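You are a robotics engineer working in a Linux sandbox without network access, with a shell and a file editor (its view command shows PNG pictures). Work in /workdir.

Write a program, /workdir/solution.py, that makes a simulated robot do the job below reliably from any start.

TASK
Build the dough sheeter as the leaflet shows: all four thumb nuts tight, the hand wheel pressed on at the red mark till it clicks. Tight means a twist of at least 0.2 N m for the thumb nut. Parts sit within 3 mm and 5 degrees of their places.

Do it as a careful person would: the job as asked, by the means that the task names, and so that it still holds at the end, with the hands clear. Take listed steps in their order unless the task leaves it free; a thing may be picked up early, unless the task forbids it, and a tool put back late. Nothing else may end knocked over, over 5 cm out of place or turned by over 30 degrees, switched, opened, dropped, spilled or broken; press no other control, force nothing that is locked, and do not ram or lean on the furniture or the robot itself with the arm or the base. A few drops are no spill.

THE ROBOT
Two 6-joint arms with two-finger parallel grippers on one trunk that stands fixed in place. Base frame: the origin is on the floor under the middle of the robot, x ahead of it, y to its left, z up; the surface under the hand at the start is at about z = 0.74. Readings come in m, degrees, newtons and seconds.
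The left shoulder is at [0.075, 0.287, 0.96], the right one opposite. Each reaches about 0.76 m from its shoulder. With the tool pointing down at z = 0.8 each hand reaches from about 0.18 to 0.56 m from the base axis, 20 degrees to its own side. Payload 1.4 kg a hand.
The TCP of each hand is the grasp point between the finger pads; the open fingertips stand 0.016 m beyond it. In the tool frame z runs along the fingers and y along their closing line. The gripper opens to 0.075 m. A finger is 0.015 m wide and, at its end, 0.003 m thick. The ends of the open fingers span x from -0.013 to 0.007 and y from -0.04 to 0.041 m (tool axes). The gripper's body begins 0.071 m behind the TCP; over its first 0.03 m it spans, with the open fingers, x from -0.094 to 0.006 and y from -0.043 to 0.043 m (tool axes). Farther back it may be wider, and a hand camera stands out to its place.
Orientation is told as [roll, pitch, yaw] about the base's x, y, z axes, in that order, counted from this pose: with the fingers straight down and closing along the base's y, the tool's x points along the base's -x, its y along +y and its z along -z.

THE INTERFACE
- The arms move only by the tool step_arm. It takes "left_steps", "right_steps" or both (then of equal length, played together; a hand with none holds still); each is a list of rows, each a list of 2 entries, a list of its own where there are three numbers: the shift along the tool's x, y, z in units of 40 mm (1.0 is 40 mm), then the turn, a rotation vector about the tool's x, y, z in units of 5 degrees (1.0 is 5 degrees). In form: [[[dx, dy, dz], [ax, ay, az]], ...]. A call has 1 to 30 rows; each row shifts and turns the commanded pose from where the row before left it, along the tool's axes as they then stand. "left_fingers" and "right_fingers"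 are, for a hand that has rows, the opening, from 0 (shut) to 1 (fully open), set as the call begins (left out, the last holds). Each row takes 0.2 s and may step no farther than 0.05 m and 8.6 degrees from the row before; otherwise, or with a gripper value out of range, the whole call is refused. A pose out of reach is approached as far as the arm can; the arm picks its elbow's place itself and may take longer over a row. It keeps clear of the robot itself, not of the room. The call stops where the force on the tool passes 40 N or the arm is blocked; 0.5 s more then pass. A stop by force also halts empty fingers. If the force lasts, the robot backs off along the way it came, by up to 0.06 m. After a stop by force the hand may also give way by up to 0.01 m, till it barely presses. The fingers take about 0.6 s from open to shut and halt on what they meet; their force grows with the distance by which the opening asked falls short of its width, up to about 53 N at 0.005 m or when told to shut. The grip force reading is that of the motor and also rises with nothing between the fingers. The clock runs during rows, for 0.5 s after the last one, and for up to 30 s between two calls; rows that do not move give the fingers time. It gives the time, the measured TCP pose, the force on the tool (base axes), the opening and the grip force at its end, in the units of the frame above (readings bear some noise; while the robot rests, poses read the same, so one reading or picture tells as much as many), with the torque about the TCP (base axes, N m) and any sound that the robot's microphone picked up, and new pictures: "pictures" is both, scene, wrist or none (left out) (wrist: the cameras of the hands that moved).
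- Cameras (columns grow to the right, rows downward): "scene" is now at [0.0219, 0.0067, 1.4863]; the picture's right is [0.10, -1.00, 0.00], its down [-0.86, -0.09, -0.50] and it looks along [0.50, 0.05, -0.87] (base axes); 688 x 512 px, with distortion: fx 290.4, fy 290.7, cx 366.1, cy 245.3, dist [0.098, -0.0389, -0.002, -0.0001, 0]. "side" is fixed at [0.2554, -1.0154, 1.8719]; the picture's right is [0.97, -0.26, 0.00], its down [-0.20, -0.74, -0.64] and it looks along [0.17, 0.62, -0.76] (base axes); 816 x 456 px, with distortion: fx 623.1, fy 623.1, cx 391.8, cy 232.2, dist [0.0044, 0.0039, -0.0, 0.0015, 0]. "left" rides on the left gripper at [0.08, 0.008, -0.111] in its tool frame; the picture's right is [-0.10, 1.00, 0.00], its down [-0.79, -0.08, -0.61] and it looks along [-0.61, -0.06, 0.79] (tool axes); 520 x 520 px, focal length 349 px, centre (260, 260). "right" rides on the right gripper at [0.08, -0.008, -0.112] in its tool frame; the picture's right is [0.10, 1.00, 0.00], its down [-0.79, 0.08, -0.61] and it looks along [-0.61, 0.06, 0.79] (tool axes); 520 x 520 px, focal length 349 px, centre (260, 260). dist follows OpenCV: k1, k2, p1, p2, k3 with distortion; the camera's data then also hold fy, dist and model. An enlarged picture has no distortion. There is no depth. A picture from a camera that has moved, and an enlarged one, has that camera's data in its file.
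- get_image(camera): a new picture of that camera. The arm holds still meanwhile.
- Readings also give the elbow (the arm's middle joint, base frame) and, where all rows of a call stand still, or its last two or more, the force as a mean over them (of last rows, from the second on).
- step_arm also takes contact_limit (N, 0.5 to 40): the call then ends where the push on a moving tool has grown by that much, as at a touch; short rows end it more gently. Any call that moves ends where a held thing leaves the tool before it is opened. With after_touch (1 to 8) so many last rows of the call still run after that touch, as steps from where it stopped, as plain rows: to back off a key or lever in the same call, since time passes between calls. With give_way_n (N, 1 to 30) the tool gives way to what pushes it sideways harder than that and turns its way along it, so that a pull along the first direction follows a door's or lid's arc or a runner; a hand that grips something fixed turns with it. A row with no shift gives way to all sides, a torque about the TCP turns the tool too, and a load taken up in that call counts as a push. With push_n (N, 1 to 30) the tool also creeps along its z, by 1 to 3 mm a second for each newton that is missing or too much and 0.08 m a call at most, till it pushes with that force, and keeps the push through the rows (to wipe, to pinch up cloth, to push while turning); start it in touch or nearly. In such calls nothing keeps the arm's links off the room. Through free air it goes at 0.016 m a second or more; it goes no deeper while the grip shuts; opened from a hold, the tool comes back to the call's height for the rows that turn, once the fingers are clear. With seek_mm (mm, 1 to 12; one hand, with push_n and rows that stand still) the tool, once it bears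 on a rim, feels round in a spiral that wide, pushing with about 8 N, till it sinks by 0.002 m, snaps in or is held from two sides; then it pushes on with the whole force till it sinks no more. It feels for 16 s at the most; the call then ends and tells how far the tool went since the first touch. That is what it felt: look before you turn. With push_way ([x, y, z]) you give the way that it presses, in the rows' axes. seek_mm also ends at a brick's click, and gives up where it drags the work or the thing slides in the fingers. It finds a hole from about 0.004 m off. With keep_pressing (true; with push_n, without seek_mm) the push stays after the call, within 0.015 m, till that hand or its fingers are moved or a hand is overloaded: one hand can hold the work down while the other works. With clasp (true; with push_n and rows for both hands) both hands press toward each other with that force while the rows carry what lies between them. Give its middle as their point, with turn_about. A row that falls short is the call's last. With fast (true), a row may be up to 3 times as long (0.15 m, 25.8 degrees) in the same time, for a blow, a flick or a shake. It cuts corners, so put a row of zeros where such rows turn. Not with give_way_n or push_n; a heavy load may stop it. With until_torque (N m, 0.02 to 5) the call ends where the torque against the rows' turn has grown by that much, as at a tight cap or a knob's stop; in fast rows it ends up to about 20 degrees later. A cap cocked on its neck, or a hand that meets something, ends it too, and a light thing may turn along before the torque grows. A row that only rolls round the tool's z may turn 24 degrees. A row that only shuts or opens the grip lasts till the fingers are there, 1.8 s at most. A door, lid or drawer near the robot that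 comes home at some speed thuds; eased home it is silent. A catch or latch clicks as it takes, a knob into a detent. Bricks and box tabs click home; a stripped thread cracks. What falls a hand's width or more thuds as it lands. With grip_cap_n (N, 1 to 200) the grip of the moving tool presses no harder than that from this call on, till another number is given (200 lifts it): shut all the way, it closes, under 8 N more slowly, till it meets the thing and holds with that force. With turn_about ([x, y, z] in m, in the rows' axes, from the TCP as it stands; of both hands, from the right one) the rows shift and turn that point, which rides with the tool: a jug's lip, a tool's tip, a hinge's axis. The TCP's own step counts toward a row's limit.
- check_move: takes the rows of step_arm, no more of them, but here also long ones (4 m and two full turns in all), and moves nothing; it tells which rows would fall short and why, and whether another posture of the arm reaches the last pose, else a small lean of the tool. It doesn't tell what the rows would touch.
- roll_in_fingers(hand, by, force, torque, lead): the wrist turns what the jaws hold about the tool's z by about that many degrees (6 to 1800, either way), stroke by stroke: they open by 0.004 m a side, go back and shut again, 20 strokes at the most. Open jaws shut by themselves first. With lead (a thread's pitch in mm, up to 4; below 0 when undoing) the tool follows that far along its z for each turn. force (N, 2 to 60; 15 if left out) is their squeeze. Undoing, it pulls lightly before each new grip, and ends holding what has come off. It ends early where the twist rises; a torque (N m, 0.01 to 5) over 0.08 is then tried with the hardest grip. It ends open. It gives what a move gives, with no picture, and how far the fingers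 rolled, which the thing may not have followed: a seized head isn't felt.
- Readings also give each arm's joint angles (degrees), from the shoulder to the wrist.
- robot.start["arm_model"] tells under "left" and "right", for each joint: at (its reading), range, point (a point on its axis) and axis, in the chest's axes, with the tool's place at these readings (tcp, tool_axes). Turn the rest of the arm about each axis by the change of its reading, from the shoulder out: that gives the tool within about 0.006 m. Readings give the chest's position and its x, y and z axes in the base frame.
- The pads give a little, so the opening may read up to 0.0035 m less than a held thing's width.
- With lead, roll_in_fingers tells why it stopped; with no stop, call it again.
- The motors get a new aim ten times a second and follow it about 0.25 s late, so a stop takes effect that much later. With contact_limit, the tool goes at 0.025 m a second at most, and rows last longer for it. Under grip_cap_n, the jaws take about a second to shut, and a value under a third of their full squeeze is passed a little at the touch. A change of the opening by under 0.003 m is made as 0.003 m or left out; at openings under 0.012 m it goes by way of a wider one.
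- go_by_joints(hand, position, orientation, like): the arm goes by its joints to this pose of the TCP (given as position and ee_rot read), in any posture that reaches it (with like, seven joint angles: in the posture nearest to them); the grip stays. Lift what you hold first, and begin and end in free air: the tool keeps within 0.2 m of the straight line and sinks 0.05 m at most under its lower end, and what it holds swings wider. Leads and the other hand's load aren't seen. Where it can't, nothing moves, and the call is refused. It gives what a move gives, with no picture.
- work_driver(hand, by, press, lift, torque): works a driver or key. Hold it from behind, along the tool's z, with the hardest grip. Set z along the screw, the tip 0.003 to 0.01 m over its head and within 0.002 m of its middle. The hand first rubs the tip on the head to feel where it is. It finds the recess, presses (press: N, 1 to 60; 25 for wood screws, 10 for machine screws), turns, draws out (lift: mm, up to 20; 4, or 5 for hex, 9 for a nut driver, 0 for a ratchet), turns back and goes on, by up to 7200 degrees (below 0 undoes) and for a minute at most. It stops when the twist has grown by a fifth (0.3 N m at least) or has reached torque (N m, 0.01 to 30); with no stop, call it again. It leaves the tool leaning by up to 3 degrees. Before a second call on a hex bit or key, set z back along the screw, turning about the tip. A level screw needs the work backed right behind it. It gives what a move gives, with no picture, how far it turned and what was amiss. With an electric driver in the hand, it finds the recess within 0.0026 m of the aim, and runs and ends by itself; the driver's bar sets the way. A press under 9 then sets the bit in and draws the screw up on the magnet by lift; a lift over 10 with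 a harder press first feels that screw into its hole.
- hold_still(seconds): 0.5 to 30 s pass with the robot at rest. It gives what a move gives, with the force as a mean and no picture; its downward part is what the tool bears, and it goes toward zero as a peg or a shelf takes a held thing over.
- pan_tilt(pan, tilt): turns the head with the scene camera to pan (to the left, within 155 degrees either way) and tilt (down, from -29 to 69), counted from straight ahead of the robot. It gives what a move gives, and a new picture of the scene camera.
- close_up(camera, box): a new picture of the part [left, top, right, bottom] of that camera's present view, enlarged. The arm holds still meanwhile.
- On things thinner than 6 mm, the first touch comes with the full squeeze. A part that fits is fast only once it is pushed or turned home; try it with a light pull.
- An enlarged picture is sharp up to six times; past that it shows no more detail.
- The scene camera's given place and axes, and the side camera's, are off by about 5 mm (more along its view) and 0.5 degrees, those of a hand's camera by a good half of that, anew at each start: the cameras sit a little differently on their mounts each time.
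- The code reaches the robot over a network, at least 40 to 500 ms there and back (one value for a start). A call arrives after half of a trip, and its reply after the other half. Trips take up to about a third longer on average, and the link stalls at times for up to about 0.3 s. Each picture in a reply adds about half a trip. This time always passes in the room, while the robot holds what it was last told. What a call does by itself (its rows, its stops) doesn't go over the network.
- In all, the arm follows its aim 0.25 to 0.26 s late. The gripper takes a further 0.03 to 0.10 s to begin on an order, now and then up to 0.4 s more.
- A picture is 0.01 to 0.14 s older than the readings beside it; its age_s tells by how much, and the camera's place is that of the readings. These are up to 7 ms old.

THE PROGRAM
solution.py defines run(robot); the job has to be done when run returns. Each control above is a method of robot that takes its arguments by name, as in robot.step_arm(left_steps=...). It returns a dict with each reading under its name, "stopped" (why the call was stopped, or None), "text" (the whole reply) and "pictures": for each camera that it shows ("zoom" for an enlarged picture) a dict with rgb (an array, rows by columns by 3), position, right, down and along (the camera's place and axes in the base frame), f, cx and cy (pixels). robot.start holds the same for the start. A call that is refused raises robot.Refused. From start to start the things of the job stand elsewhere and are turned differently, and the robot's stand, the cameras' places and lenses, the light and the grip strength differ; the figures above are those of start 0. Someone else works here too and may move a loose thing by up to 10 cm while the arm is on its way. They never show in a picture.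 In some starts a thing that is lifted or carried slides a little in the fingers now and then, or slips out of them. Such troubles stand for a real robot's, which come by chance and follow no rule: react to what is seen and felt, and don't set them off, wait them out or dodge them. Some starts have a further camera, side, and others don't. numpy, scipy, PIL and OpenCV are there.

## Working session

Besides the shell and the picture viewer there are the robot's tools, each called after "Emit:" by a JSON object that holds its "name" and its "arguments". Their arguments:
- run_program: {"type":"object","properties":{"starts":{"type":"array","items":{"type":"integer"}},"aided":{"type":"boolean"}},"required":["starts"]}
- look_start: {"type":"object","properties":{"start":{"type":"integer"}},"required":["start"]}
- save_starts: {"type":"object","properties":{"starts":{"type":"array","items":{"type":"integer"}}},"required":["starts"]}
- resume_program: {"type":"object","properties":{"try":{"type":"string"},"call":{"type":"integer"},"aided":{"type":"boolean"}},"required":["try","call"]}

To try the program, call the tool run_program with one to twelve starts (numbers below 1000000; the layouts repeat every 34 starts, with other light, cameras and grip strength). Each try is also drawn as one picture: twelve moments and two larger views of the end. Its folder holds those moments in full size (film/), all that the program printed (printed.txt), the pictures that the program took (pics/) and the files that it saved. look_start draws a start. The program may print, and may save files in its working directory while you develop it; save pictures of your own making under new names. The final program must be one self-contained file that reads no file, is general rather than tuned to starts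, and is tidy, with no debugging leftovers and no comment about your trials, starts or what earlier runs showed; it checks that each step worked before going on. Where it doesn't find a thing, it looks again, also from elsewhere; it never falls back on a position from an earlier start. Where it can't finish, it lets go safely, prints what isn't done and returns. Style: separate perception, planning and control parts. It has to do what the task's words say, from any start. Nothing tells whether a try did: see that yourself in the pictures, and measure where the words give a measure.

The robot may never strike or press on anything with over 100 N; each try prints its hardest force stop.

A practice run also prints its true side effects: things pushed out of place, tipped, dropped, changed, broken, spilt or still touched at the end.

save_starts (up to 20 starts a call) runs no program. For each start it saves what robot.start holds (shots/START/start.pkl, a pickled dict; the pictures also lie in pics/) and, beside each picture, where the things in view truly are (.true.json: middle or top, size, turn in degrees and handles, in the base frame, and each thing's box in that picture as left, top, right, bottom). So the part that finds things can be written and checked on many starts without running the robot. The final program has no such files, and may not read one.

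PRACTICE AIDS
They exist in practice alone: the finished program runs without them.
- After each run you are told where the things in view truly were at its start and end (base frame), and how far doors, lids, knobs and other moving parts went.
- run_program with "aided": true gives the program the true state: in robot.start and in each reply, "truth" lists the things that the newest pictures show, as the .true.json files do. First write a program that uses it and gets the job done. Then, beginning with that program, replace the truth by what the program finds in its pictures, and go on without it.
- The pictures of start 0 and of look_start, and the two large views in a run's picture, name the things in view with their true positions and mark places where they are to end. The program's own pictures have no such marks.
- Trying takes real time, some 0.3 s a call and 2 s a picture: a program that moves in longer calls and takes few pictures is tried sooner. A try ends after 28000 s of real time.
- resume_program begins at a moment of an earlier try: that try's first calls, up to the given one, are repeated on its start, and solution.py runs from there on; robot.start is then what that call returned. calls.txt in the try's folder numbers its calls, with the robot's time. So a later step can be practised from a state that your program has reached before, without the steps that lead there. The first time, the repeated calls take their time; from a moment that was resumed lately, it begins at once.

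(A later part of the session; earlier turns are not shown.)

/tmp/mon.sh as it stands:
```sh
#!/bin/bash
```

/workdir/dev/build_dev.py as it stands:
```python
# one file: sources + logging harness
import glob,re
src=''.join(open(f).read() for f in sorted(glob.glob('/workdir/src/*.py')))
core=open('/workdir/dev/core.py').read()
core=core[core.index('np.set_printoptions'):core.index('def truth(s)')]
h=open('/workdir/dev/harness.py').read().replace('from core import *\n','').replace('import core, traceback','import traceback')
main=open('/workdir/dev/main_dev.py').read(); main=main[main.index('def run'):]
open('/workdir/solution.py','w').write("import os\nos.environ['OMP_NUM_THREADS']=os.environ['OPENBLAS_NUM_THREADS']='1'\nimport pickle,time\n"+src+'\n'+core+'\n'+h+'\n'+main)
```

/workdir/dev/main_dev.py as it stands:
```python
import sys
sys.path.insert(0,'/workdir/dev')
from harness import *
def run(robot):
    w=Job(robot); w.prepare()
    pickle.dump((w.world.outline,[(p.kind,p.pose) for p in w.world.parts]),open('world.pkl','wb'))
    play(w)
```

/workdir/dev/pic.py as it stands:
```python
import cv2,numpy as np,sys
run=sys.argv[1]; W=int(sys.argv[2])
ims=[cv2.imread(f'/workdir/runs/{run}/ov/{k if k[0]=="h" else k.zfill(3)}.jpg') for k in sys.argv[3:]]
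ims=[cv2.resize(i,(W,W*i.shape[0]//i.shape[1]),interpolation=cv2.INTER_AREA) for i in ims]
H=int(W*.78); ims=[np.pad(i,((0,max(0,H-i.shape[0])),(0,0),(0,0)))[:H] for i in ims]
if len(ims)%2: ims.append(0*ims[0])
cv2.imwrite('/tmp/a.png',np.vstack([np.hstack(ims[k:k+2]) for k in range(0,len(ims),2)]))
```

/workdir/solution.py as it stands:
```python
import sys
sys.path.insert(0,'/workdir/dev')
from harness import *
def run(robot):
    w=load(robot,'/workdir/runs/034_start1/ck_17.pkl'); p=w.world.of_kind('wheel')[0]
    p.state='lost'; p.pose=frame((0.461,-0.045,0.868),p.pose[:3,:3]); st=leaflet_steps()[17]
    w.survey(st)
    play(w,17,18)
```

```bash
cd /workdir; grep -v -E "^     glide" runs/037_start1/log.txt | cut -c1-170 | tail -n +121 | grep -v -E "^      [-0-9]" | head -100
```

```text
  #908 1582s(2) r n7 [471.2 -193.0 793.8] [1.8 23.8 87.1] F [-2 -0 1] T [0.02 0.00 0.00] w40.9 g0   
  look226 r ok1 tool[-0.0 0.0 -0.6][0.1 0.0 -0.0] focus0.86[-0.3 0.2 0.1][-0.0 0.0 0.8] B0.00 low: 
  #910 1583s(1) r n5 [470.9 -191.0 775.9] [1.2 23.3 86.8] F [-2 -1 0] T [-0.03 0.00 -0.02] w40.9 g0   
  #911 1584s(1) r n1 [470.7 -191.9 776.0] [1.6 23.4 87.4] F [1 0 0] T [0.03 0.02 -0.03] w40.9 g0   
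  #912 1585s(1) r n1 [470.5 -192.2 775.5] [1.6 23.4 87.6] F [0 1 -1] T [0.00 -0.06 0.01] w27.3 g52 f=0.0  
  #913 1587s(3) r n7 [470.3 -192.5 823.7] [1.5 23.4 87.7] F [0 1 -2] T [-0.03 -0.03 0.01] w27.3 g51   
  look227 r ok0 tool[0.0 0.0 0.0][0.0 0.0 0.0] grip0.81[1.2 0.1 -0.6][0.1 1.0 -0.5] B0.00 low: 
PRESS_ON right hand wheel cost1.0 drop0 final1 grasp[0 -0 29][0.24 -0.24 -0.94]
  #915 1594s(10) r n28 [456.5 -65.5 814.3] [9.7 -67.3 79.8] F [-1 -0 0] T [-0.06 0.03 0.02] w27.3 g51   
  look228 r ok1 tool[-0.2 0.4 -0.3][-0.0 0.1 -0.0] grip0.75[0.2 -0.0 -0.1][0.5 -1.0 0.1] B0.85 low: 
  #917 1595s(1) r n1 [456.9 -56.5 814.2] [7.4 -67.7 82.9] F [0 -1 1] T [-0.01 0.00 -0.03] w27.3 g0   
  #918 1595s(1) r n1 [456.9 -56.4 814.3] [7.4 -67.7 82.9] F [1 -0 1] T [-0.01 0.00 0.02] w0.0 g30  stopped in row 1 (right hand): the held thing left the tool; the comman
SETBACK in press_on the part slipped out of the fingers
WITHDRAW
  #919 1597s(2) r n7 [456.1 -58.1 863.0] [7.2 -67.6 83.1] F [0 0 -1] T [0.00 0.02 0.03] w0.0 g30   
  #920 1604s(5) r n30 [76.9 -501.7 999.8] [0.9 -1.1 -85.0] F [0 1 -1] T [-0.02 -0.04 -0.02] w0.0 g29   
  #921 1604s(1) r n1 [71.2 -499.3 1002.5] [0.2 -1.0 -86.8] F [-1 0 0] T [0.00 0.00 -0.01] w0.0 g29   
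SURVEY hand wheel
HUNT wheel[463 -36 824]  hand wheel
  HUNT11 wheel views1 25s found0
     *63 [0.70] [484 -58 793] up [-0.98 -0.19 0.05] 
  #930 1628s(14) r n26 [460.4 -83.2 862.3] [0.1 -16.6 59.4] F [-1 -1 -1] T [-0.03 0.03 0.02] w75.1 g0 f=75.0  
  look229 r ok1 tool[0.1 -0.5 -0.1][-0.0 0.0 -0.1] last-1.00 B0.74 low: pla0.17
  HUNT11 wheel views2 21s found1
     *118 [0.74 0.53] [486 -58 792] up [-0.95 0.31 0.04] 
WORLD missing {} [('lea', 'l', '[708 208 733]'), ('bas', 'l', '[462 117 740]'), ('whe', 'l', '[487 -37 792]'), ('cra', 'l', '[488 399 740]')]
TAKE right wheel[487 -37 792] cost1.2 drop0 final1 grasp[2 -1 28][0.48 -0.13 -0.87]
  #932 1650s(12) r n11 [476.0 -60.8 849.5] [-1.4 -54.5 89.0] F [0 -1 0] T [-0.02 0.01 -0.05] w40.9 g0 f=41.0  
  look230 r ok1 tool[-0.6 0.3 -0.3][-0.1 0.1 0.1] focus0.82[0.9 -0.2 -1.6][1.2 0.5 0.6] B0.69 low: nut0.39
  #934 1652s(2) r n7 [478.2 -58.3 795.6] [-0.3 -55.8 88.8] F [-0 1 0] T [-0.01 -0.01 0.02] w40.9 g0   
  look231 r ok1 tool[-0.1 -0.1 -0.2][-0.0 0.0 -0.0] focus0.85[1.7 1.1 -0.6][-0.9 1.7 0.1] B0.60 low: boa0.41
  #936 1654s(2) r n5 [480.0 -59.6 779.8] [2.3 -55.2 86.5] F [-0 0 0] T [0.04 -0.03 -0.02] w40.9 g0   
  #937 1655s(1) r n1 [480.1 -59.6 779.8] [2.2 -55.3 86.5] F [1 0 1] T [-0.03 0.04 0.02] w26.7 g51 f=0.0  
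  #938 1657s(3) r n7 [479.4 -61.3 826.6] [2.9 -55.0 85.9] F [1 1 -1] T [0.01 0.02 0.00] w26.7 g51   
  look232 r ok1 tool[-0.5 0.2 -0.7][-0.1 0.1 0.0] grip0.79[0.4 0.2 0.1][-0.3 -0.5 -0.3] B0.89 low: 
PRESS_ON right hand wheel cost1.2 drop0 final1 grasp[2 -1 28][0.48 -0.13 -0.87]
  #940 1659s(2) r n4 [455.1 -70.0 813.9] [4.3 -56.6 85.4] F [2 0 -2] T [-0.02 0.03 0.01] w26.7 g51   
  look233 r ok1 tool[0.2 -0.1 -0.1][-0.1 -0.0 -0.0] grip0.82[0.0 0.0 0.0][0.2 0.1 0.1] B0.89 low: 
  #942 1660s(2) r n1 [455.5 -60.0 816.0] [4.5 -57.7 85.0] F [-1 -1 -1] T [-0.03 0.00 -0.03] w26.7 g52   
  #943 1661s(1) r n1 [454.8 -59.1 815.4] [4.8 -57.3 85.2] F [1 1 -1] T [0.00 0.01 0.02] w26.7 g51   
  #944 1662s(1) r n1 [453.6 -60.0 812.2] [4.8 -57.4 85.1] F [2 0 -2] T [-0.03 0.00 0.02] w26.7 g52   
  look234 r ok1 tool[0.4 -0.4 -0.2][-0.1 -0.0 -0.1] grip0.80[-0.0 0.0 0.1][0.0 -0.1 -0.0] B0.90 low: 
  #946 1663s(2) r n1 [453.5 -59.1 814.2] [4.5 -57.5 85.3] F [1 0 -2] T [-0.01 -0.04 0.00] w26.7 g51   
  #947 1664s(1) r n1 [454.7 -58.7 815.6] [4.6 -57.2 85.2] F [-1 0 -1] T [-0.04 0.02 0.02] w26.7 g52   
  #948 1665s(1) r n1 [454.7 -59.7 814.7] [4.8 -57.2 84.9] F [-0 -0 -1] T [-0.07 -0.01 -0.01] w26.7 g50   
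  look235 r ok1 tool[0.2 -0.0 0.3][0.0 -0.0 -0.0] grip0.81[-0.0 0.0 -0.0][0.0 0.2 0.0] B0.91 low: 
  #950 1666s(1) r n1 [453.4 -59.5 813.3] [5.1 -57.1 84.9] F [-0 -1 0] T [-0.03 0.02 0.01] w26.7 g51   
  look236 r ok1 tool[0.2 -0.1 0.1][-0.0 -0.0 -0.0] grip0.81[-0.0 0.0 0.0][0.1 0.0 0.0] B0.91 low: 
  #952 1668s(4) r n5 [452.5 -43.8 813.3] [4.9 -57.9 85.1] F [0 -1 -1] T [0.01 -0.01 0.01] w26.7 g51 contact_limit=15  
  look237 r ok1 tool[0.1 -0.3 -0.0][-0.0 0.0 -0.0] grip0.82[0.0 0.0 -0.1][0.1 -0.1 0.0] B0.91 low: 
  #954 1670s(5) r n4 [453.4 -36.5 813.1] [5.0 -57.3 84.7] F [-1 -2 -1] T [0.04 -0.01 0.01] w26.7 g51   
   MOVED drive roller [449 105 824] -> [449 108 824] yaw -180.0 -180.0 tilt 90
  #955 1671s(3) r n2 [452.8 -35.3 812.9] [5.6 -57.1 84.2] F [-1 -4 1] T [0.22 -0.02 0.02] w26.7 g51   
  #956 1672s(4) r n2 [452.7 -35.0 813.0] [5.6 -57.0 84.2] F [-1 -6 1] T [0.20 -0.04 0.12] w26.7 g51   
  #957 1673s(4) r n2 [452.6 -34.7 813.0] [5.7 -57.0 84.1] F [-1 -7 3] T [0.22 -0.02 0.17] w26.7 g51   
  #958 1674s(4) r n2 [452.3 -33.7 813.2] [6.1 -56.9 83.7] F [-2 -12 5] T [0.20 -0.05 0.30] w26.7 g51   
  #959 1674s(4) r n2 [452.0 -33.3 813.0] [6.3 -56.8 83.5] F [-2 -14 7] T [0.26 -0.06 0.38] w26.7 g51   
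  #960 1676s(4) r n2 [451.7 -32.7 812.9] [6.9 -56.4 82.8] F [-5 -18 9] T [0.25 -0.07 0.36] w26.7 g51   
  #961 1676s(4) r n2 [451.3 -32.2 812.8] [7.3 -56.3 82.4] F [-2 -19 12] T [0.27 -0.06 0.36] w26.7 g51   
  #962 1678s(4) r n2 [451.2 -31.8 812.7] [7.8 -56.0 81.7] F [-5 -20 12] T [0.34 -0.10 0.37] w26.7 g51   
  #963 1679s(5) r n2 [451.2 -30.7 813.0] [8.2 -55.9 81.2] F [-4 -23 14] T [0.29 -0.11 0.36] w26.7 g51   {'heard': 'snap'}
  #964 1681s(8) r n9 [453.9 -34.9 813.7] [5.5 -57.0 83.9] F [2 1 1] T [-0.16 0.02 -0.23] w26.7 g51   
  look238 r ok1 tool[-0.0 -0.6 -0.3][-0.1 0.1 -0.1] grip0.78[-0.1 0.2 -0.3][-0.1 -0.1 -0.2] B0.86 low: 
  #966 1682s(4) r n1 [454.2 -34.6 813.5] [4.0 -57.5 85.6] F [-0 2 -1] T [0.07 0.04 -0.41] w26.7 g51   
  #967 1683s(3) r n1 [454.2 -35.1 813.4] [4.1 -57.5 85.5] F [1 1 -2] T [0.08 0.01 -0.36] w26.7 g51   
  #968 1684s(2) r n1 [453.4 -35.3 813.4] [3.8 -57.6 86.3] F [0 -0 -0] T [0.00 -0.01 -0.02] w41.8 g0 f=42.2  
  #969 1686s(2) r n5 [451.5 -70.0 813.9] [4.3 -57.8 86.3] F [0 -1 1] T [-0.01 0.01 -0.01] w41.8 g0   
  look239 r ok1 tool[-0.9 1.2 -0.1][0.0 -0.0 0.2] last0.80 B0.88 low: 
CHECKPOINT 18 call 970
WITHDRAW
  #971 1688s(2) r n7 [451.1 -71.5 863.3] [4.2 -57.8 86.4] F [-1 -1 0] T [-0.03 -0.02 0.01] w41.8 g0   
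  #972 1695s(5) r n30 [79.1 -503.8 1000.8] [0.5 -1.1 -84.9] F [-0 1 0] T [-0.03 0.02 0.00] w41.8 g0   
  #973 1696s(1) r n1 [73.6 -500.7 1002.6] [0.1 -0.6 -86.7] F [-1 -0 -0] T [-0.01 -0.01 -0.03] w41.8 g0   
```

```bash
cd /workdir; python3 dev/build_dev.py; python3 -c "import ast;ast.parse(open('solution.py').read())"; rm -f log.txt; (timeout 570 bash /tmp/mon.sh >/dev/null 2>&1 &) ; echo ok
```

```text
ok
```

Emit:
{"name": "run_program", "arguments": {"starts": [18,4,13,9], "aided": true}}

```text
start 18: the program ran to its end; ended at 1766 s after 953 calls; force stops 0; side effects: none; picture: runs/038_start18/film.png
truly, at the start (base frame, m): sheeter base middle [0.546, 0.074, 0.804], turned -89.0 degrees; bearing block middle [0.404, -0.095, 0.758], turned 147.0 degrees; bearing block middle [0.422, -0.2, 0.758], turned 17.0 degrees; bearing block middle [0.401, -0.316, 0.758], turned -31.0 degrees; bearing block middle [0.495, -0.349, 0.758], turned -163.0 degrees; gap spacer middle [0.537, -0.13, 0.744], turned 148.0 degrees; clamp bar middle [0.464, -0.441, 0.748], turned 83.0 degrees; dough board middle [0.697, 0.142, 0.749], turned -86.0 degrees; gap spacer middle [0.515, -0.269, 0.744], turned 80.0 degrees; clamp bar middle [0.641, -0.349, 0.748], turned -177.0 degrees; dough board middle [0.714, -0.06, 0.749], turned 84.0 degrees; plain roller middle [0.55, 0.344, 0.766], turned -90.0 degrees; drive roller middle [0.564, 0.266, 0.766], turned -90.0 degrees; roller guard middle [0.565, 0.47, 0.754], turned -24.0 degrees; thumb nut middle [0.386, 0.196, 0.747], turned 94.0 degrees; thumb nut middle [0.384, 0.103, 0.747], turned 166.0 degrees
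truly, at the end (base frame, m): sheeter base middle [0.546, 0.074, 0.804], turned -89.0 degrees; bearing block middle [0.545, 0.179, 0.814], turned -89.0 degrees; bearing block middle [0.545, 0.179, 0.77], turned 91.0 degrees; bearing block middle [0.549, -0.031, 0.77], turned -89.0 degrees; bearing block middle [0.549, -0.031, 0.814], turned -89.0 degrees; gap spacer middle [0.544, 0.179, 0.792], turned 91.0 degrees; clamp bar middle [0.544, 0.179, 0.84], turned 91.0 degrees; dough board middle [0.603, 0.076, 0.801], turned -89.0 degrees; gap spacer middle [0.548, -0.031, 0.792], turned 91.0 degrees; clamp bar middle [0.548, -0.031, 0.84], turned -89.0 degrees; dough board middle [0.491, 0.073, 0.801], turned 91.0 degrees; plain roller middle [0.547, 0.075, 0.78], turned -179.0 degrees; drive roller middle [0.547, 0.061, 0.824], turned -179.0 degrees; roller guard middle [0.547, 0.074, 0.862], turned -89.0 degrees; thumb nut middle [0.577, -0.031, 0.859], turned -32.0 degrees; thumb nut middle [0.572, 0.179, 0.859], turned 136.0 degrees
thumb nut 3: the part is not where it was
ALL DONE
calls 953 real 2660 s

start 4: the program ran to its end; ended at 1332 s after 826 calls; force stops 0; side effects: none; picture: runs/038_start4/film.png
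truly, at the start (base frame, m): sheeter base middle [0.45, 0.17, 0.804], turned -90.0 degrees; bearing block middle [0.369, -0.042, 0.758], turned -171.0 degrees; bearing block middle [0.34, -0.152, 0.758], turned -67.0 degrees; bearing block middle [0.295, -0.004, 0.758], turned -83.0 degrees; bearing block middle [0.358, -0.282, 0.758], turned -139.0 degrees; gap spacer middle [0.428, -0.031, 0.744], turned -18.0 degrees; clamp bar middle [0.504, -0.034, 0.748], turned -147.0 degrees; dough board middle [0.593, 0.224, 0.749], turned -94.0 degrees; gap spacer middle [0.666, -0.096, 0.744], turned 97.0 degrees; clamp bar middle [0.556, -0.326, 0.748], turned -27.0 degrees; dough board middle [0.6, 0.025, 0.749], turned -90.0 degrees; plain roller middle [0.467, 0.441, 0.766], turned -88.0 degrees; drive roller middle [0.484, 0.364, 0.766], turned -88.0 degrees; roller guard middle [0.526, 0.599, 0.754], turned -42.0 degrees; thumb nut middle [0.288, 0.341, 0.747], turned 16.0 degrees; thumb nut middle [0.311, 0.235, 0.747], turned -70.0 degrees
truly, at the end (base frame, m): sheeter base middle [0.45, 0.17, 0.804], turned -90.0 degrees; bearing block middle [0.45, 0.275, 0.77], turned -90.0 degrees; bearing block middle [0.45, 0.275, 0.814], turned -90.0 degrees; bearing block middle [0.45, 0.065, 0.77], turned -90.0 degrees; bearing block middle [0.449, 0.066, 0.814], turned -90.0 degrees; gap spacer middle [0.45, 0.275, 0.792], turned -90.0 degrees; clamp bar middle [0.45, 0.065, 0.84], turned 91.0 degrees; dough board middle [0.505, 0.171, 0.801], turned 90.0 degrees; gap spacer middle [0.45, 0.065, 0.792], turned 90.0 degrees; clamp bar middle [0.45, 0.275, 0.84], turned 90.0 degrees; dough board middle [0.394, 0.17, 0.801], turned -90.0 degrees; plain roller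 middle [0.45, 0.17, 0.78], turned -180.0 degrees; drive roller middle [0.449, 0.158, 0.824], turned 180.0 degrees; roller guard middle [0.449, 0.171, 0.862], turned -90.0 degrees; thumb nut middle [0.422, 0.065, 0.859], turned -146.0 degrees; thumb nut middle [0.478, 0.065, 0.859], turned 91.0 degrees
ALL DONE
calls 826 real 2075 s

start 13: the program ran to its end; ended at 1844 s after 872 calls; force stops 0; side effects: none; picture: runs/038_start13/film.png
truly, at the start (base frame, m): sheeter base middle [0.446, 0.174, 0.804], turned -90.0 degrees; bearing block middle [0.353, -0.053, 0.758], turned -16.0 degrees; bearing block middle [0.413, -0.204, 0.758], turned 0.0 degrees; bearing block middle [0.512, -0.222, 0.758], turned -54.0 degrees; bearing block middle [0.532, -0.349, 0.758], turned -26.0 degrees; gap spacer middle [0.44, -0.042, 0.744], turned 165.0 degrees; clamp bar middle [0.464, -0.122, 0.748], turned -85.0 degrees; dough board middle [0.599, 0.224, 0.749], turned -92.0 degrees; gap spacer middle [0.568, -0.129, 0.744], turned 24.0 degrees; clamp bar middle [0.378, -0.33, 0.748], turned -62.0 degrees; dough board middle [0.597, 0.026, 0.749], turned -91.0 degrees; plain roller middle [0.446, 0.446, 0.766], turned -94.0 degrees; drive roller middle [0.456, 0.367, 0.766], turned -94.0 degrees; roller guard middle [0.432, 0.628, 0.754], turned -119.0 degrees; thumb nut middle [0.308, 0.283, 0.747], turned 20.0 degrees; thumb nut middle [0.309, 0.226, 0.747], turned -59.0 degrees
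truly, at the end (base frame, m): sheeter base middle [0.446, 0.174, 0.804], turned -90.0 degrees; bearing block middle [0.446, 0.279, 0.77], turned 90.0 degrees; bearing block middle [0.446, 0.279, 0.814], turned 90.0 degrees; bearing block middle [0.446, 0.069, 0.77], turned -90.0 degrees; bearing block middle [0.445, 0.069, 0.814], turned -90.0 degrees; gap spacer middle [0.446, 0.279, 0.792], turned -90.0 degrees; clamp bar middle [0.446, 0.279, 0.84], turned -90.0 degrees; dough board middle [0.502, 0.173, 0.801], turned -90.0 degrees; gap spacer middle [0.445, 0.069, 0.792], turned 90.0 degrees; clamp bar middle [0.445, 0.069, 0.84], turned -90.0 degrees; dough board middle [0.389, 0.174, 0.801], turned -90.0 degrees; plain roller middle [0.446, 0.173, 0.78], turned 180.0 degrees; drive roller middle [0.445, 0.158, 0.824], turned 180.0 degrees; roller guard middle [0.446, 0.174, 0.862], turned 90.0 degrees; thumb nut middle [0.332, 0.223, 0.747], turned -169.0 degrees; thumb nut middle [0.305, 0.223, 0.747], turned -77.0 degrees
near dough board: the part slipped out of the fingers
near dough board: the part slipped out of the fingers
upper bearing block at the red mark: the part slipped out of the fingers
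thumb nut 3: the part slipped out of the fingers
thumb nut 3: the part slipped out of the fingers
thumb nut 3: the part slipped out of the fingers
thumb nut 3: the part slipped out of the fingers
thumb nut 3: the part slipped out of the fingers
thumb nut 3: the part slipped out of the fingers
thumb nut 3: the part slipped out of the fingers
thumb nut 3: the part slipped out of the fingers
thumb nut 3: the part slipped out of the fingers
FAILED 15 thumb nut 3
calls 872 real 2411 s

start 9: the program ran to its end; ended at 1640 s after 952 calls; force stops 0; side effects: none; picture: runs/038_start9/film.png
truly, at the start (base frame, m): sheeter base middle [0.461, 0.083, 0.804], turned -88.0 degrees; bearing block middle [0.328, -0.21, 0.758], turned -101.0 degrees; bearing block middle [0.482, -0.165, 0.758], turned -69.0 degrees; bearing block middle [0.301, -0.439, 0.758], turned -105.0 degrees; bearing block middle [0.454, -0.263, 0.758], turned 155.0 degrees; gap spacer middle [0.467, -0.4, 0.744], turned 126.0 degrees; clamp bar middle [0.354, -0.3, 0.748], turned 100.0 degrees; dough board middle [0.617, 0.131, 0.749], turned -79.0 degrees; gap spacer middle [0.268, -0.1, 0.744], turned -173.0 degrees; clamp bar middle [0.607, -0.237, 0.748], turned -171.0 degrees; dough board middle [0.609, -0.064, 0.749], turned -92.0 degrees; plain roller middle [0.418, 0.361, 0.766], turned -76.0 degrees; drive roller middle [0.451, 0.289, 0.766], turned -76.0 degrees; roller guard middle [0.469, 0.538, 0.754], turned -145.0 degrees; thumb nut middle [0.334, 0.171, 0.747], turned -90.0 degrees; thumb nut middle [0.302, 0.0, 0.747], turned -176.0 degrees
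truly, at the end (base frame, m): sheeter base middle [0.461, 0.083, 0.804], turned -88.0 degrees; bearing block middle [0.458, 0.188, 0.77], turned 92.0 degrees; bearing block middle [0.458, 0.188, 0.814], turned -88.0 degrees; bearing block middle [0.465, -0.022, 0.814], turned -88.0 degrees; bearing block middle [0.465, -0.022, 0.77], turned 92.0 degrees; gap spacer middle [0.464, -0.022, 0.792], turned 92.0 degrees; clamp bar middle [0.458, 0.188, 0.84], turned -88.0 degrees; dough board middle [0.405, 0.081, 0.801], turned -88.0 degrees; gap spacer middle [0.457, 0.188, 0.792], turned -88.0 degrees; clamp bar middle [0.465, -0.022, 0.84], turned -88.0 degrees; dough board middle [0.517, 0.085, 0.801], turned -88.0 degrees; plain roller middle [0.461, 0.083, 0.78], turned -178.0 degrees; drive roller middle [0.461, 0.07, 0.824], turned -178.0 degrees; roller guard middle [0.462, 0.082, 0.862], turned 92.0 degrees; thumb nut middle [0.492, -0.021, 0.859], turned -140.0 degrees; thumb nut middle [0.485, 0.189, 0.859], turned -25.0 degrees
lower bearing block away from the red mark: the part is not where it was
upper bearing block at the red mark: a pose is out of reach
ALL DONE
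calls 952 real 2435 s
```

```bash
cd /workdir; n=$(grep -n "CHECKPOINT 15" runs/038_start13/log.txt | cut -d: -f1); tail -n +$n runs/038_start13/log.txt | grep -v -E "^     glide" | cut -c1-190 | head -75
```

```text
CHECKPOINT 15 call 682
COMPLETE thumb nut 3
TAKE left nut[307 279 740] cost0.3 drop0 final1 grasp[-1 0 21][0.17 0.00 -0.98]
  #683 1452s(3) l n10 [308.9 281.7 831.8] [0.6 -9.6 45.7] F [0 0 0] T [0.04 0.02 0.00] w41.2 g0 f=40.2  
  look186 l ok1 tool[0.7 -0.2 1.0][-0.1 -0.2 -0.1] focus0.95[0.1 0.1 0.0][0.0 0.0 0.0] EST-TRUE[-1.1 -4.0 0.0] ray[0.37 0.32 -0.87] B0.87 low: dri0.43
  #685 1455s(2) l n7 [307.5 283.3 774.4] [0.2 -9.2 46.3] F [-1 1 0] T [0.02 -0.02 0.03] w41.2 g0   
  look187 l ok1 tool[0.1 -0.4 0.3][-0.0 -0.0 -0.1] focus0.98[0.1 0.0 0.0][-0.0 0.0 -0.0] EST-TRUE[-1.0 -4.0 0.0] ray[0.48 0.40 -0.78] B0.87 low: blo0.47
  #687 1458s(2) l n4 [306.0 281.5 758.5] [0.5 -9.1 45.8] F [-1 1 0] T [0.00 -0.02 -0.02] w41.2 g0   
  #688 1459s(1) l n1 [307.2 282.4 758.3] [0.5 -9.6 46.2] F [0 1 -0] T [-0.02 -0.02 0.00] w41.2 g0   
  #689 1460s(1) l n1 [307.7 282.3 758.4] [0.5 -9.6 46.2] F [-0 0 0] T [-0.01 0.02 -0.02] w25.7 g52 f=0.0  
  #690 1462s(3) l n7 [308.4 283.1 808.1] [0.5 -9.6 46.2] F [1 0 -1] T [-0.03 0.02 0.02] w25.7 g52   
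  look188 l ok1 tool[0.0 -0.2 0.4][-0.1 -0.0 -0.1] grip0.88[-0.0 -0.1 0.0][0.0 -0.2 -0.0] EST-TRUE[-0.1 -3.8 0.5] ray[0.52 0.44 -0.73] B0.87 low: 
LOWER_ONTO left thumb nut 3 cost0.3 drop0 final1 grasp[-1 0 21][0.17 0.00 -0.98]
  #692 1466s(4) l n20 [359.7 249.0 865.7] [0.4 -9.9 35.8] F [-1 1 -1] T [0.00 -0.04 -0.01] w0.0 g28  stopped in row 6 (left hand): the held thing left the tool; the commanded pose is now the
SETBACK in lower_onto the part slipped out of the fingers
WITHDRAW
  #693 1468s(2) l n7 [359.2 248.8 914.8] [0.4 -9.9 35.9] F [1 -1 0] T [-0.01 -0.04 0.00] w0.0 g28   
  #694 1472s(3) l n15 [68.8 501.9 1002.6] [0.2 -1.3 87.1] F [0 1 1] T [0.01 0.01 0.02] w0.0 g28   
SURVEY thumb nut 3
HUNT nut[359 245 847]  thumb nut 3
  HUNT7 nut views1 2s found0
     *44 [0.89] [466 270 869] up [0.01 -0.01 1.00]  EST-TRUE[158.4 -12.9 73.2] tilt0
      38 [0.84] [332 219 747] up [0.02 0.03 1.00]  EST-TRUE[-0.4 -4.0 -0.4] tilt0
      28 [0.75] [304 218 748] up [-0.02 -0.01 1.00]  EST-TRUE[-1.5 -4.7 0.6] tilt0
  #703 1488s(7) l n30 [431.8 339.7 951.5] [4.0 16.5 -93.2] F [-1 1 -1] T [-0.06 -0.03 -0.01] w75.1 g0 f=75.0  
  #704 1490s(2) l n5 [455.5 250.7 938.4] [0.4 19.4 -119.1] F [-0 -0 -0] T [0.03 -0.01 0.05] w75.1 g0 f=75.0  
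  look189 l ok1 tool[-0.4 -0.0 -0.2][-0.1 0.1 0.1] EST-TRUE[27.3 22.0 106.8] ray[-0.48 -0.12 -0.87] last-1.00 B0.93 low: 
  HUNT7 nut views2 1s found1
     *80 [0.89 0.93] [473 274 860] up [0.00 0.00 1.00]  EST-TRUE[141.1 51.1 113.1] tilt0
      42 [0.84 nan] [331 219 748] up [0.02 0.03 1.00]  EST-TRUE[-0.8 -4.3 0.7] tilt0
      27 [0.74 nan] [303 218 748] up [-0.02 -0.01 1.00]  EST-TRUE[-1.5 -4.7 0.7] tilt0
HUNT nut[308 222 740]  thumb nut 3
  HUNT9 nut views1 2s found0
     *38 [0.84] [332 219 747] up [0.02 0.03 1.00]  EST-TRUE[-0.4 -4.0 -0.4] tilt0
      28 [0.75] [304 218 748] up [-0.02 -0.01 1.00]  EST-TRUE[-1.5 -4.7 0.6] tilt0
      17 [0.67] [332 219 750] up [0.31 0.34 0.89]  EST-TRUE[0.1 -3.8 2.8] tilt0
  #706 1497s(4) l n8 [333.7 223.5 853.5] [-0.3 -0.1 -119.0] F [0 0 1] T [0.03 0.00 0.02] w75.1 g0 f=75.0  
  look190 l ok1 tool[1.0 -0.9 0.5][-0.2 -0.2 -0.1] EST-TRUE[141.1 51.1 113.1] ray[0.67 -0.06 -0.74] last-1.00 B0.88 low: 
  HUNT9 nut views2 2s found1
     *78 [0.83 0.88] [331 219 748] up [0.03 0.03 1.00]  EST-TRUE[-0.8 -4.5 1.0] tilt0
      70 [0.71 0.90] [303 218 748] up [-0.04 -0.01 1.00]  EST-TRUE[-1.5 -4.9 0.9] tilt0
      32 [0.54 0.58] [331 218 752] up [-0.04 0.01 -1.00]  EST-TRUE[-0.7 -4.6 4.8] tilt0
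WORLD missing {} [('lea', 'l', '[658 213 745]'), ('bas', 'l', '[445 169 740]'), ('whe', 'l', '[750 -143 740]'), ('nut', 'l', '[473 274 853]'), ('nut', 'l', '[331 219 740]'), ('cra', 'l', '[4
TAKE left nut[473 274 853] cost0.9 drop0 final1 grasp[-1 0 21][0.17 0.00 -0.98]
  #708 1504s(4) l n11 [473.8 280.2 942.1] [-0.5 -9.3 -72.2] F [-2 -1 -0] T [0.02 -0.04 -0.03] w40.0 g0 f=40.2  
  look191 l ok1 tool[-0.0 0.3 -0.3][0.1 0.0 -0.0] focus0.90[0.2 0.4 -0.2][-0.5 0.1 -0.0] EST-TRUE[141.3 51.6 112.9] ray[0.10 -0.47 -0.88] B0.87 low: 
  #710 1508s(2) l n7 [473.0 281.9 888.1] [-0.8 -10.6 -71.8] F [1 -0 0] T [-0.01 -0.01 0.00] w40.0 g0   
  look192 l ok1 tool[-0.1 -0.4 0.1][0.0 0.0 -0.0] focus0.86[-0.0 0.2 -0.0][-0.2 0.4 -0.0] EST-TRUE[141.3 51.8 112.9] ray[0.14 -0.62 -0.77] B0.88 low: 
  #712 1510s(2) l n4 [474.8 280.7 872.9] [-0.8 -10.5 -71.9] F [0 0 -1] T [0.00 0.02 0.00] w40.0 g0   
  #713 1511s(1) l n1 [473.6 281.3 871.8] [-1.2 -10.3 -71.8] F [1 -0 -0] T [0.02 -0.01 0.02] w40.0 g0   
  #714 1513s(3) l n1 [473.7 281.3 871.8] [-1.2 -10.3 -71.8] F [1 1 -0] T [0.04 0.05 0.04] w25.7 g52 f=0.0  
  #715 1515s(5) l n7 [474.4 280.0 913.1] [-1.2 -10.3 -71.9] F [-0 -0 -1] T [0.01 -0.01 -0.03] w0.0 g40  stopped in row 6 (left hand): the held thing left the tool; the commanded pose is now 
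WITHDRAW
  #716 1517s(2) l n7 [474.7 280.1 963.6] [-1.1 -10.4 -71.9] F [-1 0 0] T [0.02 -0.03 0.02] w0.0 g41   
  #717 1524s(5) l n28 [71.9 500.6 1003.7] [0.0 -1.1 87.0] F [-0 -0 -1] T [-0.04 0.02 0.02] w0.0 g40   
SURVEY thumb nut 3
HUNT nut[474 273 894]  thumb nut 3
  HUNT11 nut views1 2s found0
     *43 [0.89] [466 270 869] up [0.00 -0.02 1.00]  EST-TRUE[134.4 47.1 122.2] tilt0
      26 [0.70] [460 266 878] up [-0.31 0.26 0.91]  EST-TRUE[127.6 43.0 131.3] tilt0
      23 [0.72] [304 218 747] up [-0.02 -0.01 1.00]  EST-TRUE[-1.4 -4.7 0.5] tilt0
  #726 1541s(9) l n30 [430.6 339.4 946.1] [3.8 16.6 -93.3] F [-3 1 -0] T [-0.02 0.01 -0.01] w74.5 g0 f=75.0  
  #727 1543s(1) l n5 [453.1 252.0 934.9] [0.0 19.4 -118.6] F [-2 0 -0] T [0.01 -0.02 0.01] w74.5 g0 f=75.0  
  look193 l ok1 tool[-0.3 0.3 0.1][-0.1 -0.0 0.2] EST-TRUE[141.9 50.3 154.1] ray[-0.02 -0.01 -1.00] last-1.00 B0.93 low: 
  HUNT11 nut views2 1s found1
     *80 [0.87 0.94] [473 274 860] up [-0.00 0.00 1.00]  EST-TRUE[141.0 51.1 113.2] tilt0
      44 [0.61 0.65] [473 274 864] up [0.02 -0.01 -1.00]  EST-TRUE[141.2 51.2 117.1] tilt0
      25 [0.89 0.18] [466 270 870] up [0.01 -0.02 1.00]  EST-TRUE[133.6 46.6 123.3] tilt0
WORLD missing {} [('lea', 'l', '[658 213 745]'), ('bas', 'l', '[445 169 740]'), ('whe', 'l', '[750 -143 740]'), ('nut', 'l', '[473 274 853]'), ('nut', 'l', '[331 219 740]'), ('cra', 'l', '[4
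TAKE left nut[473 274 853] cost0.9 drop0 final1 grasp[-1 0 21][0.17 0.00 -0.98]
  #729 1549s(4) l n11 [473.2 280.3 944.7] [-0.3 -9.4 -73.0] F [-1 0 -0] T [-0.02 -0.02 -0.03] w40.5 g0 f=40.2  
  look194 l ok1 tool[0.2 -0.3 -0.3][0.0 -0.0 -0.2] focus0.93[0.1 0.5 -0.2][-0.5 -0.1 -0.0] EST-TRUE[141.2 51.7 113.0] ray[0.10 -0.47 -0.88] B0.89 low: 
  #731 1552s(2) l n7 [474.9 280.7 889.9] [-0.7 -9.9 -72.1] F [-2 0 0] T [0.02 0.03 0.06] w40.5 g0   
  look195 l ok1 tool[0.1 -0.2 0.1][-0.0 -0.0 -0.0] focus0.77[-0.0 0.2 -0.1][-0.3 -0.0 -0.0] EST-TRUE[141.2 51.9 112.9] ray[0.12 -0.60 -0.79] B0.88 low: 
  #733 1555s(2) l n5 [472.3 281.5 872.5] [-0.6 -10.3 -71.5] F [-0 -0 0] T [0.03 0.02 0.01] w40.5 g0   
```

```bash
cd /workdir; grep -n -E "SETBACK|HUNT |COMPLETE|DRAG|FREE|PECK|EASE|LAY|PUT|left the tool|MOVED|WORLD|SCREW|TAKE" runs/038_start13/log.txt | cut -c1-220 | sed -n 1,200p | tail -n +30 | head -75; cd dev; python3 pic.py 038_start13 620 189 191
```

```text
384:TAKE right spacer[438 -47 740] cost3.6 drop0 final0 grasp[-2 0 19][0.31 0.00 -0.95]
398:PUT_DOWN right 
410:TAKE left spacer[424 -34 740] cost1.1 drop17 final1 grasp[-1 0 17][0.00 0.00 -1.00]
465:   MOVED gap spacer [446 279 809] -> [447 279 792] yaw -90.0 -90.0 tilt 0
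471:COMPLETE gap spacer at the red mark
472:FREE spacer[566 -134 740] gap spacer at the red mark
473:DRAG spacer[566 -134 740] pull right cost-1.1 3N way[-19 -6 0] z[0.25 0.08 -0.97]
486:   MOVED gap spacer [568 -129 744] -> [559 -132 744] yaw 24.0 23.0 tilt 0
492:TAKE right spacer[555 -140 740] cost1.5 drop18 final1 grasp[3 -0 19][-0.42 0.00 -0.91]
523:   MOVED gap spacer [445 69 810] -> [445 69 792] yaw 90.0 90.0 tilt 0
529:COMPLETE upper bearing block away from the red mark
531:TAKE left block[410 -208 740] cost1.0 drop0 final1 grasp[20 -0 37][-0.66 0.00 -0.75]
575:COMPLETE upper bearing block at the red mark
577:TAKE right block[529 -354 740] cost0.6 drop0 final1 grasp[-19 0 38][0.42 0.00 -0.91]
590:  #386 833s(2) r n7 [529.4 -368.9 830.7] [-7.9 -25.5 71.0] F [0 -0 -0] T [-0.02 -0.01 -0.05] w0.0 g40  stopped in row 7 (right hand): the held thing left the tool; the commanded pose is now the measured one 
596:HUNT block[531 -354 788]  upper bearing block at the red mark
607:WORLD missing {} [('lea', 'l', '[658 213 745]'), ('bas', 'l', '[445 169 740]'), ('gua', 'l', '[432 624 740]'), ('dri', 'l', '[440 363 766]'), ('whe', 'l', '[750 -143 740]'), ('blo', 'l', '[519 -370 740]'), ('cla', 'l
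608:TAKE right block[519 -370 740] cost0.6 drop0 final1 grasp[-19 0 38][0.42 0.00 -0.91]
651:COMPLETE drive roller
653:TAKE left drive[440 363 766] cost1.7 drop0 final1 grasp[-1 0 7][0.00 0.00 -1.00]
714:COMPLETE clamp bar away from the red mark
715:TAKE left clamp[462 -127 740] cost2.2 drop14 final1 grasp[-5 0 21][0.66 0.00 -0.75]
749:   MOVED clamp bar [445 279 854] -> [446 279 840] yaw -90.0 -90.0 tilt 0
755:COMPLETE clamp bar at the red mark
757:TAKE right clamp[376 -335 740] cost1.7 drop13 final1 grasp[-3 0 21][0.42 0.00 -0.91]
794:   MOVED clamp bar [444 69 856] -> [445 69 840] yaw -90.0 -90.0 tilt 0
800:COMPLETE roller guard
802:TAKE left guard[432 624 740] cost0.1 drop0 final1 grasp[-2 0 25][0.17 0.00 -0.98]
829:PECK_AROUND left  
848:COMPLETE thumb nut 1
849:TAKE left nut[304 51 740] cost0.1 drop0 final1 grasp[-0 0 20][0.00 0.00 -1.00]
881:SCREW_DOWN nut[473 274 860] thumb nut 1
926:COMPLETE thumb nut 2
927:TAKE left nut[302 130 740] cost0.1 drop0 final1 grasp[-0 0 20][0.00 0.00 -1.00]
969:SCREW_DOWN nut[416 64 860] thumb nut 2
1018:COMPLETE thumb nut 3
1019:TAKE left nut[307 279 740] cost0.3 drop0 final1 grasp[-1 0 21][0.17 0.00 -0.98]
1034:  #692 1466s(4) l n20 [359.7 249.0 865.7] [0.4 -9.9 35.8] F [-1 1 -1] T [0.00 -0.04 -0.01] w0.0 g28  stopped in row 6 (left hand): the held thing left the tool; the commanded pose is now the measured one 
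1035:SETBACK in lower_onto the part slipped out of the fingers
1041:HUNT nut[359 245 847]  thumb nut 3
1053:HUNT nut[308 222 740]  thumb nut 3
1064:WORLD missing {} [('lea', 'l', '[658 213 745]'), ('bas', 'l', '[445 169 740]'), ('whe', 'l', '[750 -143 740]'), ('nut', 'l', '[473 274 853]'), ('nut', 'l', '[331 219 740]'), ('cra', 'l', '[442 402 740]')]
1065:TAKE left nut[473 274 853] cost0.9 drop0 final1 grasp[-1 0 21][0.17 0.00 -0.98]
1076:  #715 1515s(5) l n7 [474.4 280.0 913.1] [-1.2 -10.3 -71.9] F [-0 -0 -1] T [0.01 -0.01 -0.03] w0.0 g40  stopped in row 6 (left hand): the held thing left the tool; the commanded pose is now the measured one 
1082:HUNT nut[474 273 894]  thumb nut 3
1094:WORLD missing {} [('lea', 'l', '[658 213 745]'), ('bas', 'l', '[445 169 740]'), ('whe', 'l', '[750 -143 740]'), ('nut', 'l', '[473 274 853]'), ('nut', 'l', '[331 219 740]'), ('cra', 'l', '[442 402 740]')]
1095:TAKE left nut[473 274 853] cost0.9 drop0 final1 grasp[-1 0 21][0.17 0.00 -0.98]
1108:  #737 1561s(6) l n7 [473.3 281.8 915.0] [-0.9 -10.6 -72.3] F [-2 1 -0] T [-0.03 -0.02 0.05] w0.0 g35  stopped in row 6 (left hand): the held thing left the tool; the commanded pose is now the measured one 
1114:HUNT nut[473 275 897]  thumb nut 3
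1126:WORLD missing {} [('lea', 'l', '[658 213 745]'), ('bas', 'l', '[445 169 740]'), ('whe', 'l', '[750 -143 740]'), ('nut', 'l', '[473 274 853]'), ('nut', 'l', '[331 219 740]'), ('cra', 'l', '[442 402 740]')]
1127:TAKE left nut[473 274 853] cost0.9 drop0 final1 grasp[-1 0 21][0.17 0.00 -0.98]
1138:  #758 1606s(5) l n7 [473.7 280.4 913.8] [-0.9 -10.7 -72.3] F [1 -0 -0] T [-0.05 -0.03 -0.01] w0.0 g40  stopped in row 6 (left hand): the held thing left the tool; the commanded pose is now the measured one 
1144:HUNT nut[473 274 895]  thumb nut 3
1156:WORLD missing {} [('lea', 'l', '[658 213 745]'), ('bas', 'l', '[445 169 740]'), ('whe', 'l', '[750 -143 740]'), ('nut', 'l', '[473 274 853]'), ('nut', 'l', '[331 219 740]'), ('cra', 'l', '[442 402 740]')]
1157:TAKE left nut[473 274 853] cost0.9 drop0 final1 grasp[-1 0 21][0.17 0.00 -0.98]
1170:  #780 1652s(5) l n7 [473.1 281.3 913.7] [-1.1 -10.1 -71.9] F [-0 1 -1] T [-0.03 -0.01 -0.03] w0.0 g40  stopped in row 6 (left hand): the held thing left the tool; the commanded pose is now the measured one 
1176:HUNT nut[473 275 894]  thumb nut 3
1188:WORLD missing {} [('lea', 'l', '[658 213 745]'), ('bas', 'l', '[445 169 740]'), ('whe', 'l', '[750 -143 740]'), ('nut', 'l', '[473 274 853]'), ('nut', 'l', '[331 219 740]'), ('cra', 'l', '[442 402 740]')]
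1189:TAKE left nut[473 274 853] cost0.9 drop0 final1 grasp[-1 0 21][0.17 0.00 -0.98]
1200:  #801 1695s(4) l n7 [473.4 281.1 917.8] [-0.9 -10.2 -72.6] F [0 0 -1] T [-0.03 -0.03 0.02] w0.0 g40  stopped in row 6 (left hand): the held thing left the tool; the commanded pose is now the measured one 
1206:HUNT nut[473 274 898]  thumb nut 3
1218:WORLD missing {} [('lea', 'l', '[658 213 745]'), ('bas', 'l', '[445 169 740]'), ('whe', 'l', '[750 -143 740]'), ('nut', 'l', '[473 274 853]'), ('nut', 'l', '[331 219 740]'), ('cra', 'l', '[442 402 740]')]
1219:TAKE left nut[473 274 853] cost0.9 drop0 final1 grasp[-1 0 21][0.17 0.00 -0.98]
1228:  #821 1737s(4) l n7 [474.6 280.6 915.4] [-0.8 -11.7 -103.0] F [-0 0 -0] T [0.00 -0.03 -0.02] w0.0 g40  stopped in row 6 (left hand): the held thing left the tool; the commanded pose is now the measured one 
1235:HUNT nut[473 273 895]  thumb nut 3
1247:WORLD missing {} [('lea', 'l', '[658 213 745]'), ('bas', 'l', '[445 169 740]'), ('whe', 'l', '[750 -143 740]'), ('nut', 'l', '[473 274 853]'), ('nut', 'l', '[331 219 740]'), ('cra', 'l', '[442 402 740]')]
1248:TAKE left nut[473 274 853] cost0.9 drop0 final1 grasp[-1 0 21][0.17 0.00 -0.98]
1261:  #844 1785s(5) l n7 [474.7 280.8 915.7] [-0.8 -11.5 -102.9] F [-1 0 -1] T [-0.01 -0.02 0.00] w0.0 g39  stopped in row 6 (left hand): the held thing left the tool; the commanded pose is now the measured one 
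1268:HUNT nut[474 273 896]  thumb nut 3
1280:WORLD missing {} [('lea', 'l', '[658 213 745]'), ('bas', 'l', '[445 169 740]'), ('whe', 'l', '[750 -143 740]'), ('nut', 'l', '[473 274 853]'), ('nut', 'l', '[331 219 740]'), ('cra', 'l', '[442 402 740]')]
1281:TAKE left nut[473 274 853] cost0.9 drop0 final1 grasp[-1 0 21][0.17 0.00 -0.98]
1294:  #867 1832s(6) l n7 [474.6 280.3 916.5] [-0.9 -11.4 -103.1] F [-0 0 -0] T [-0.04 -0.02 0.00] w0.0 g40  stopped in row 6 (left hand): the held thing left the tool; the commanded pose is now the measured one 
```

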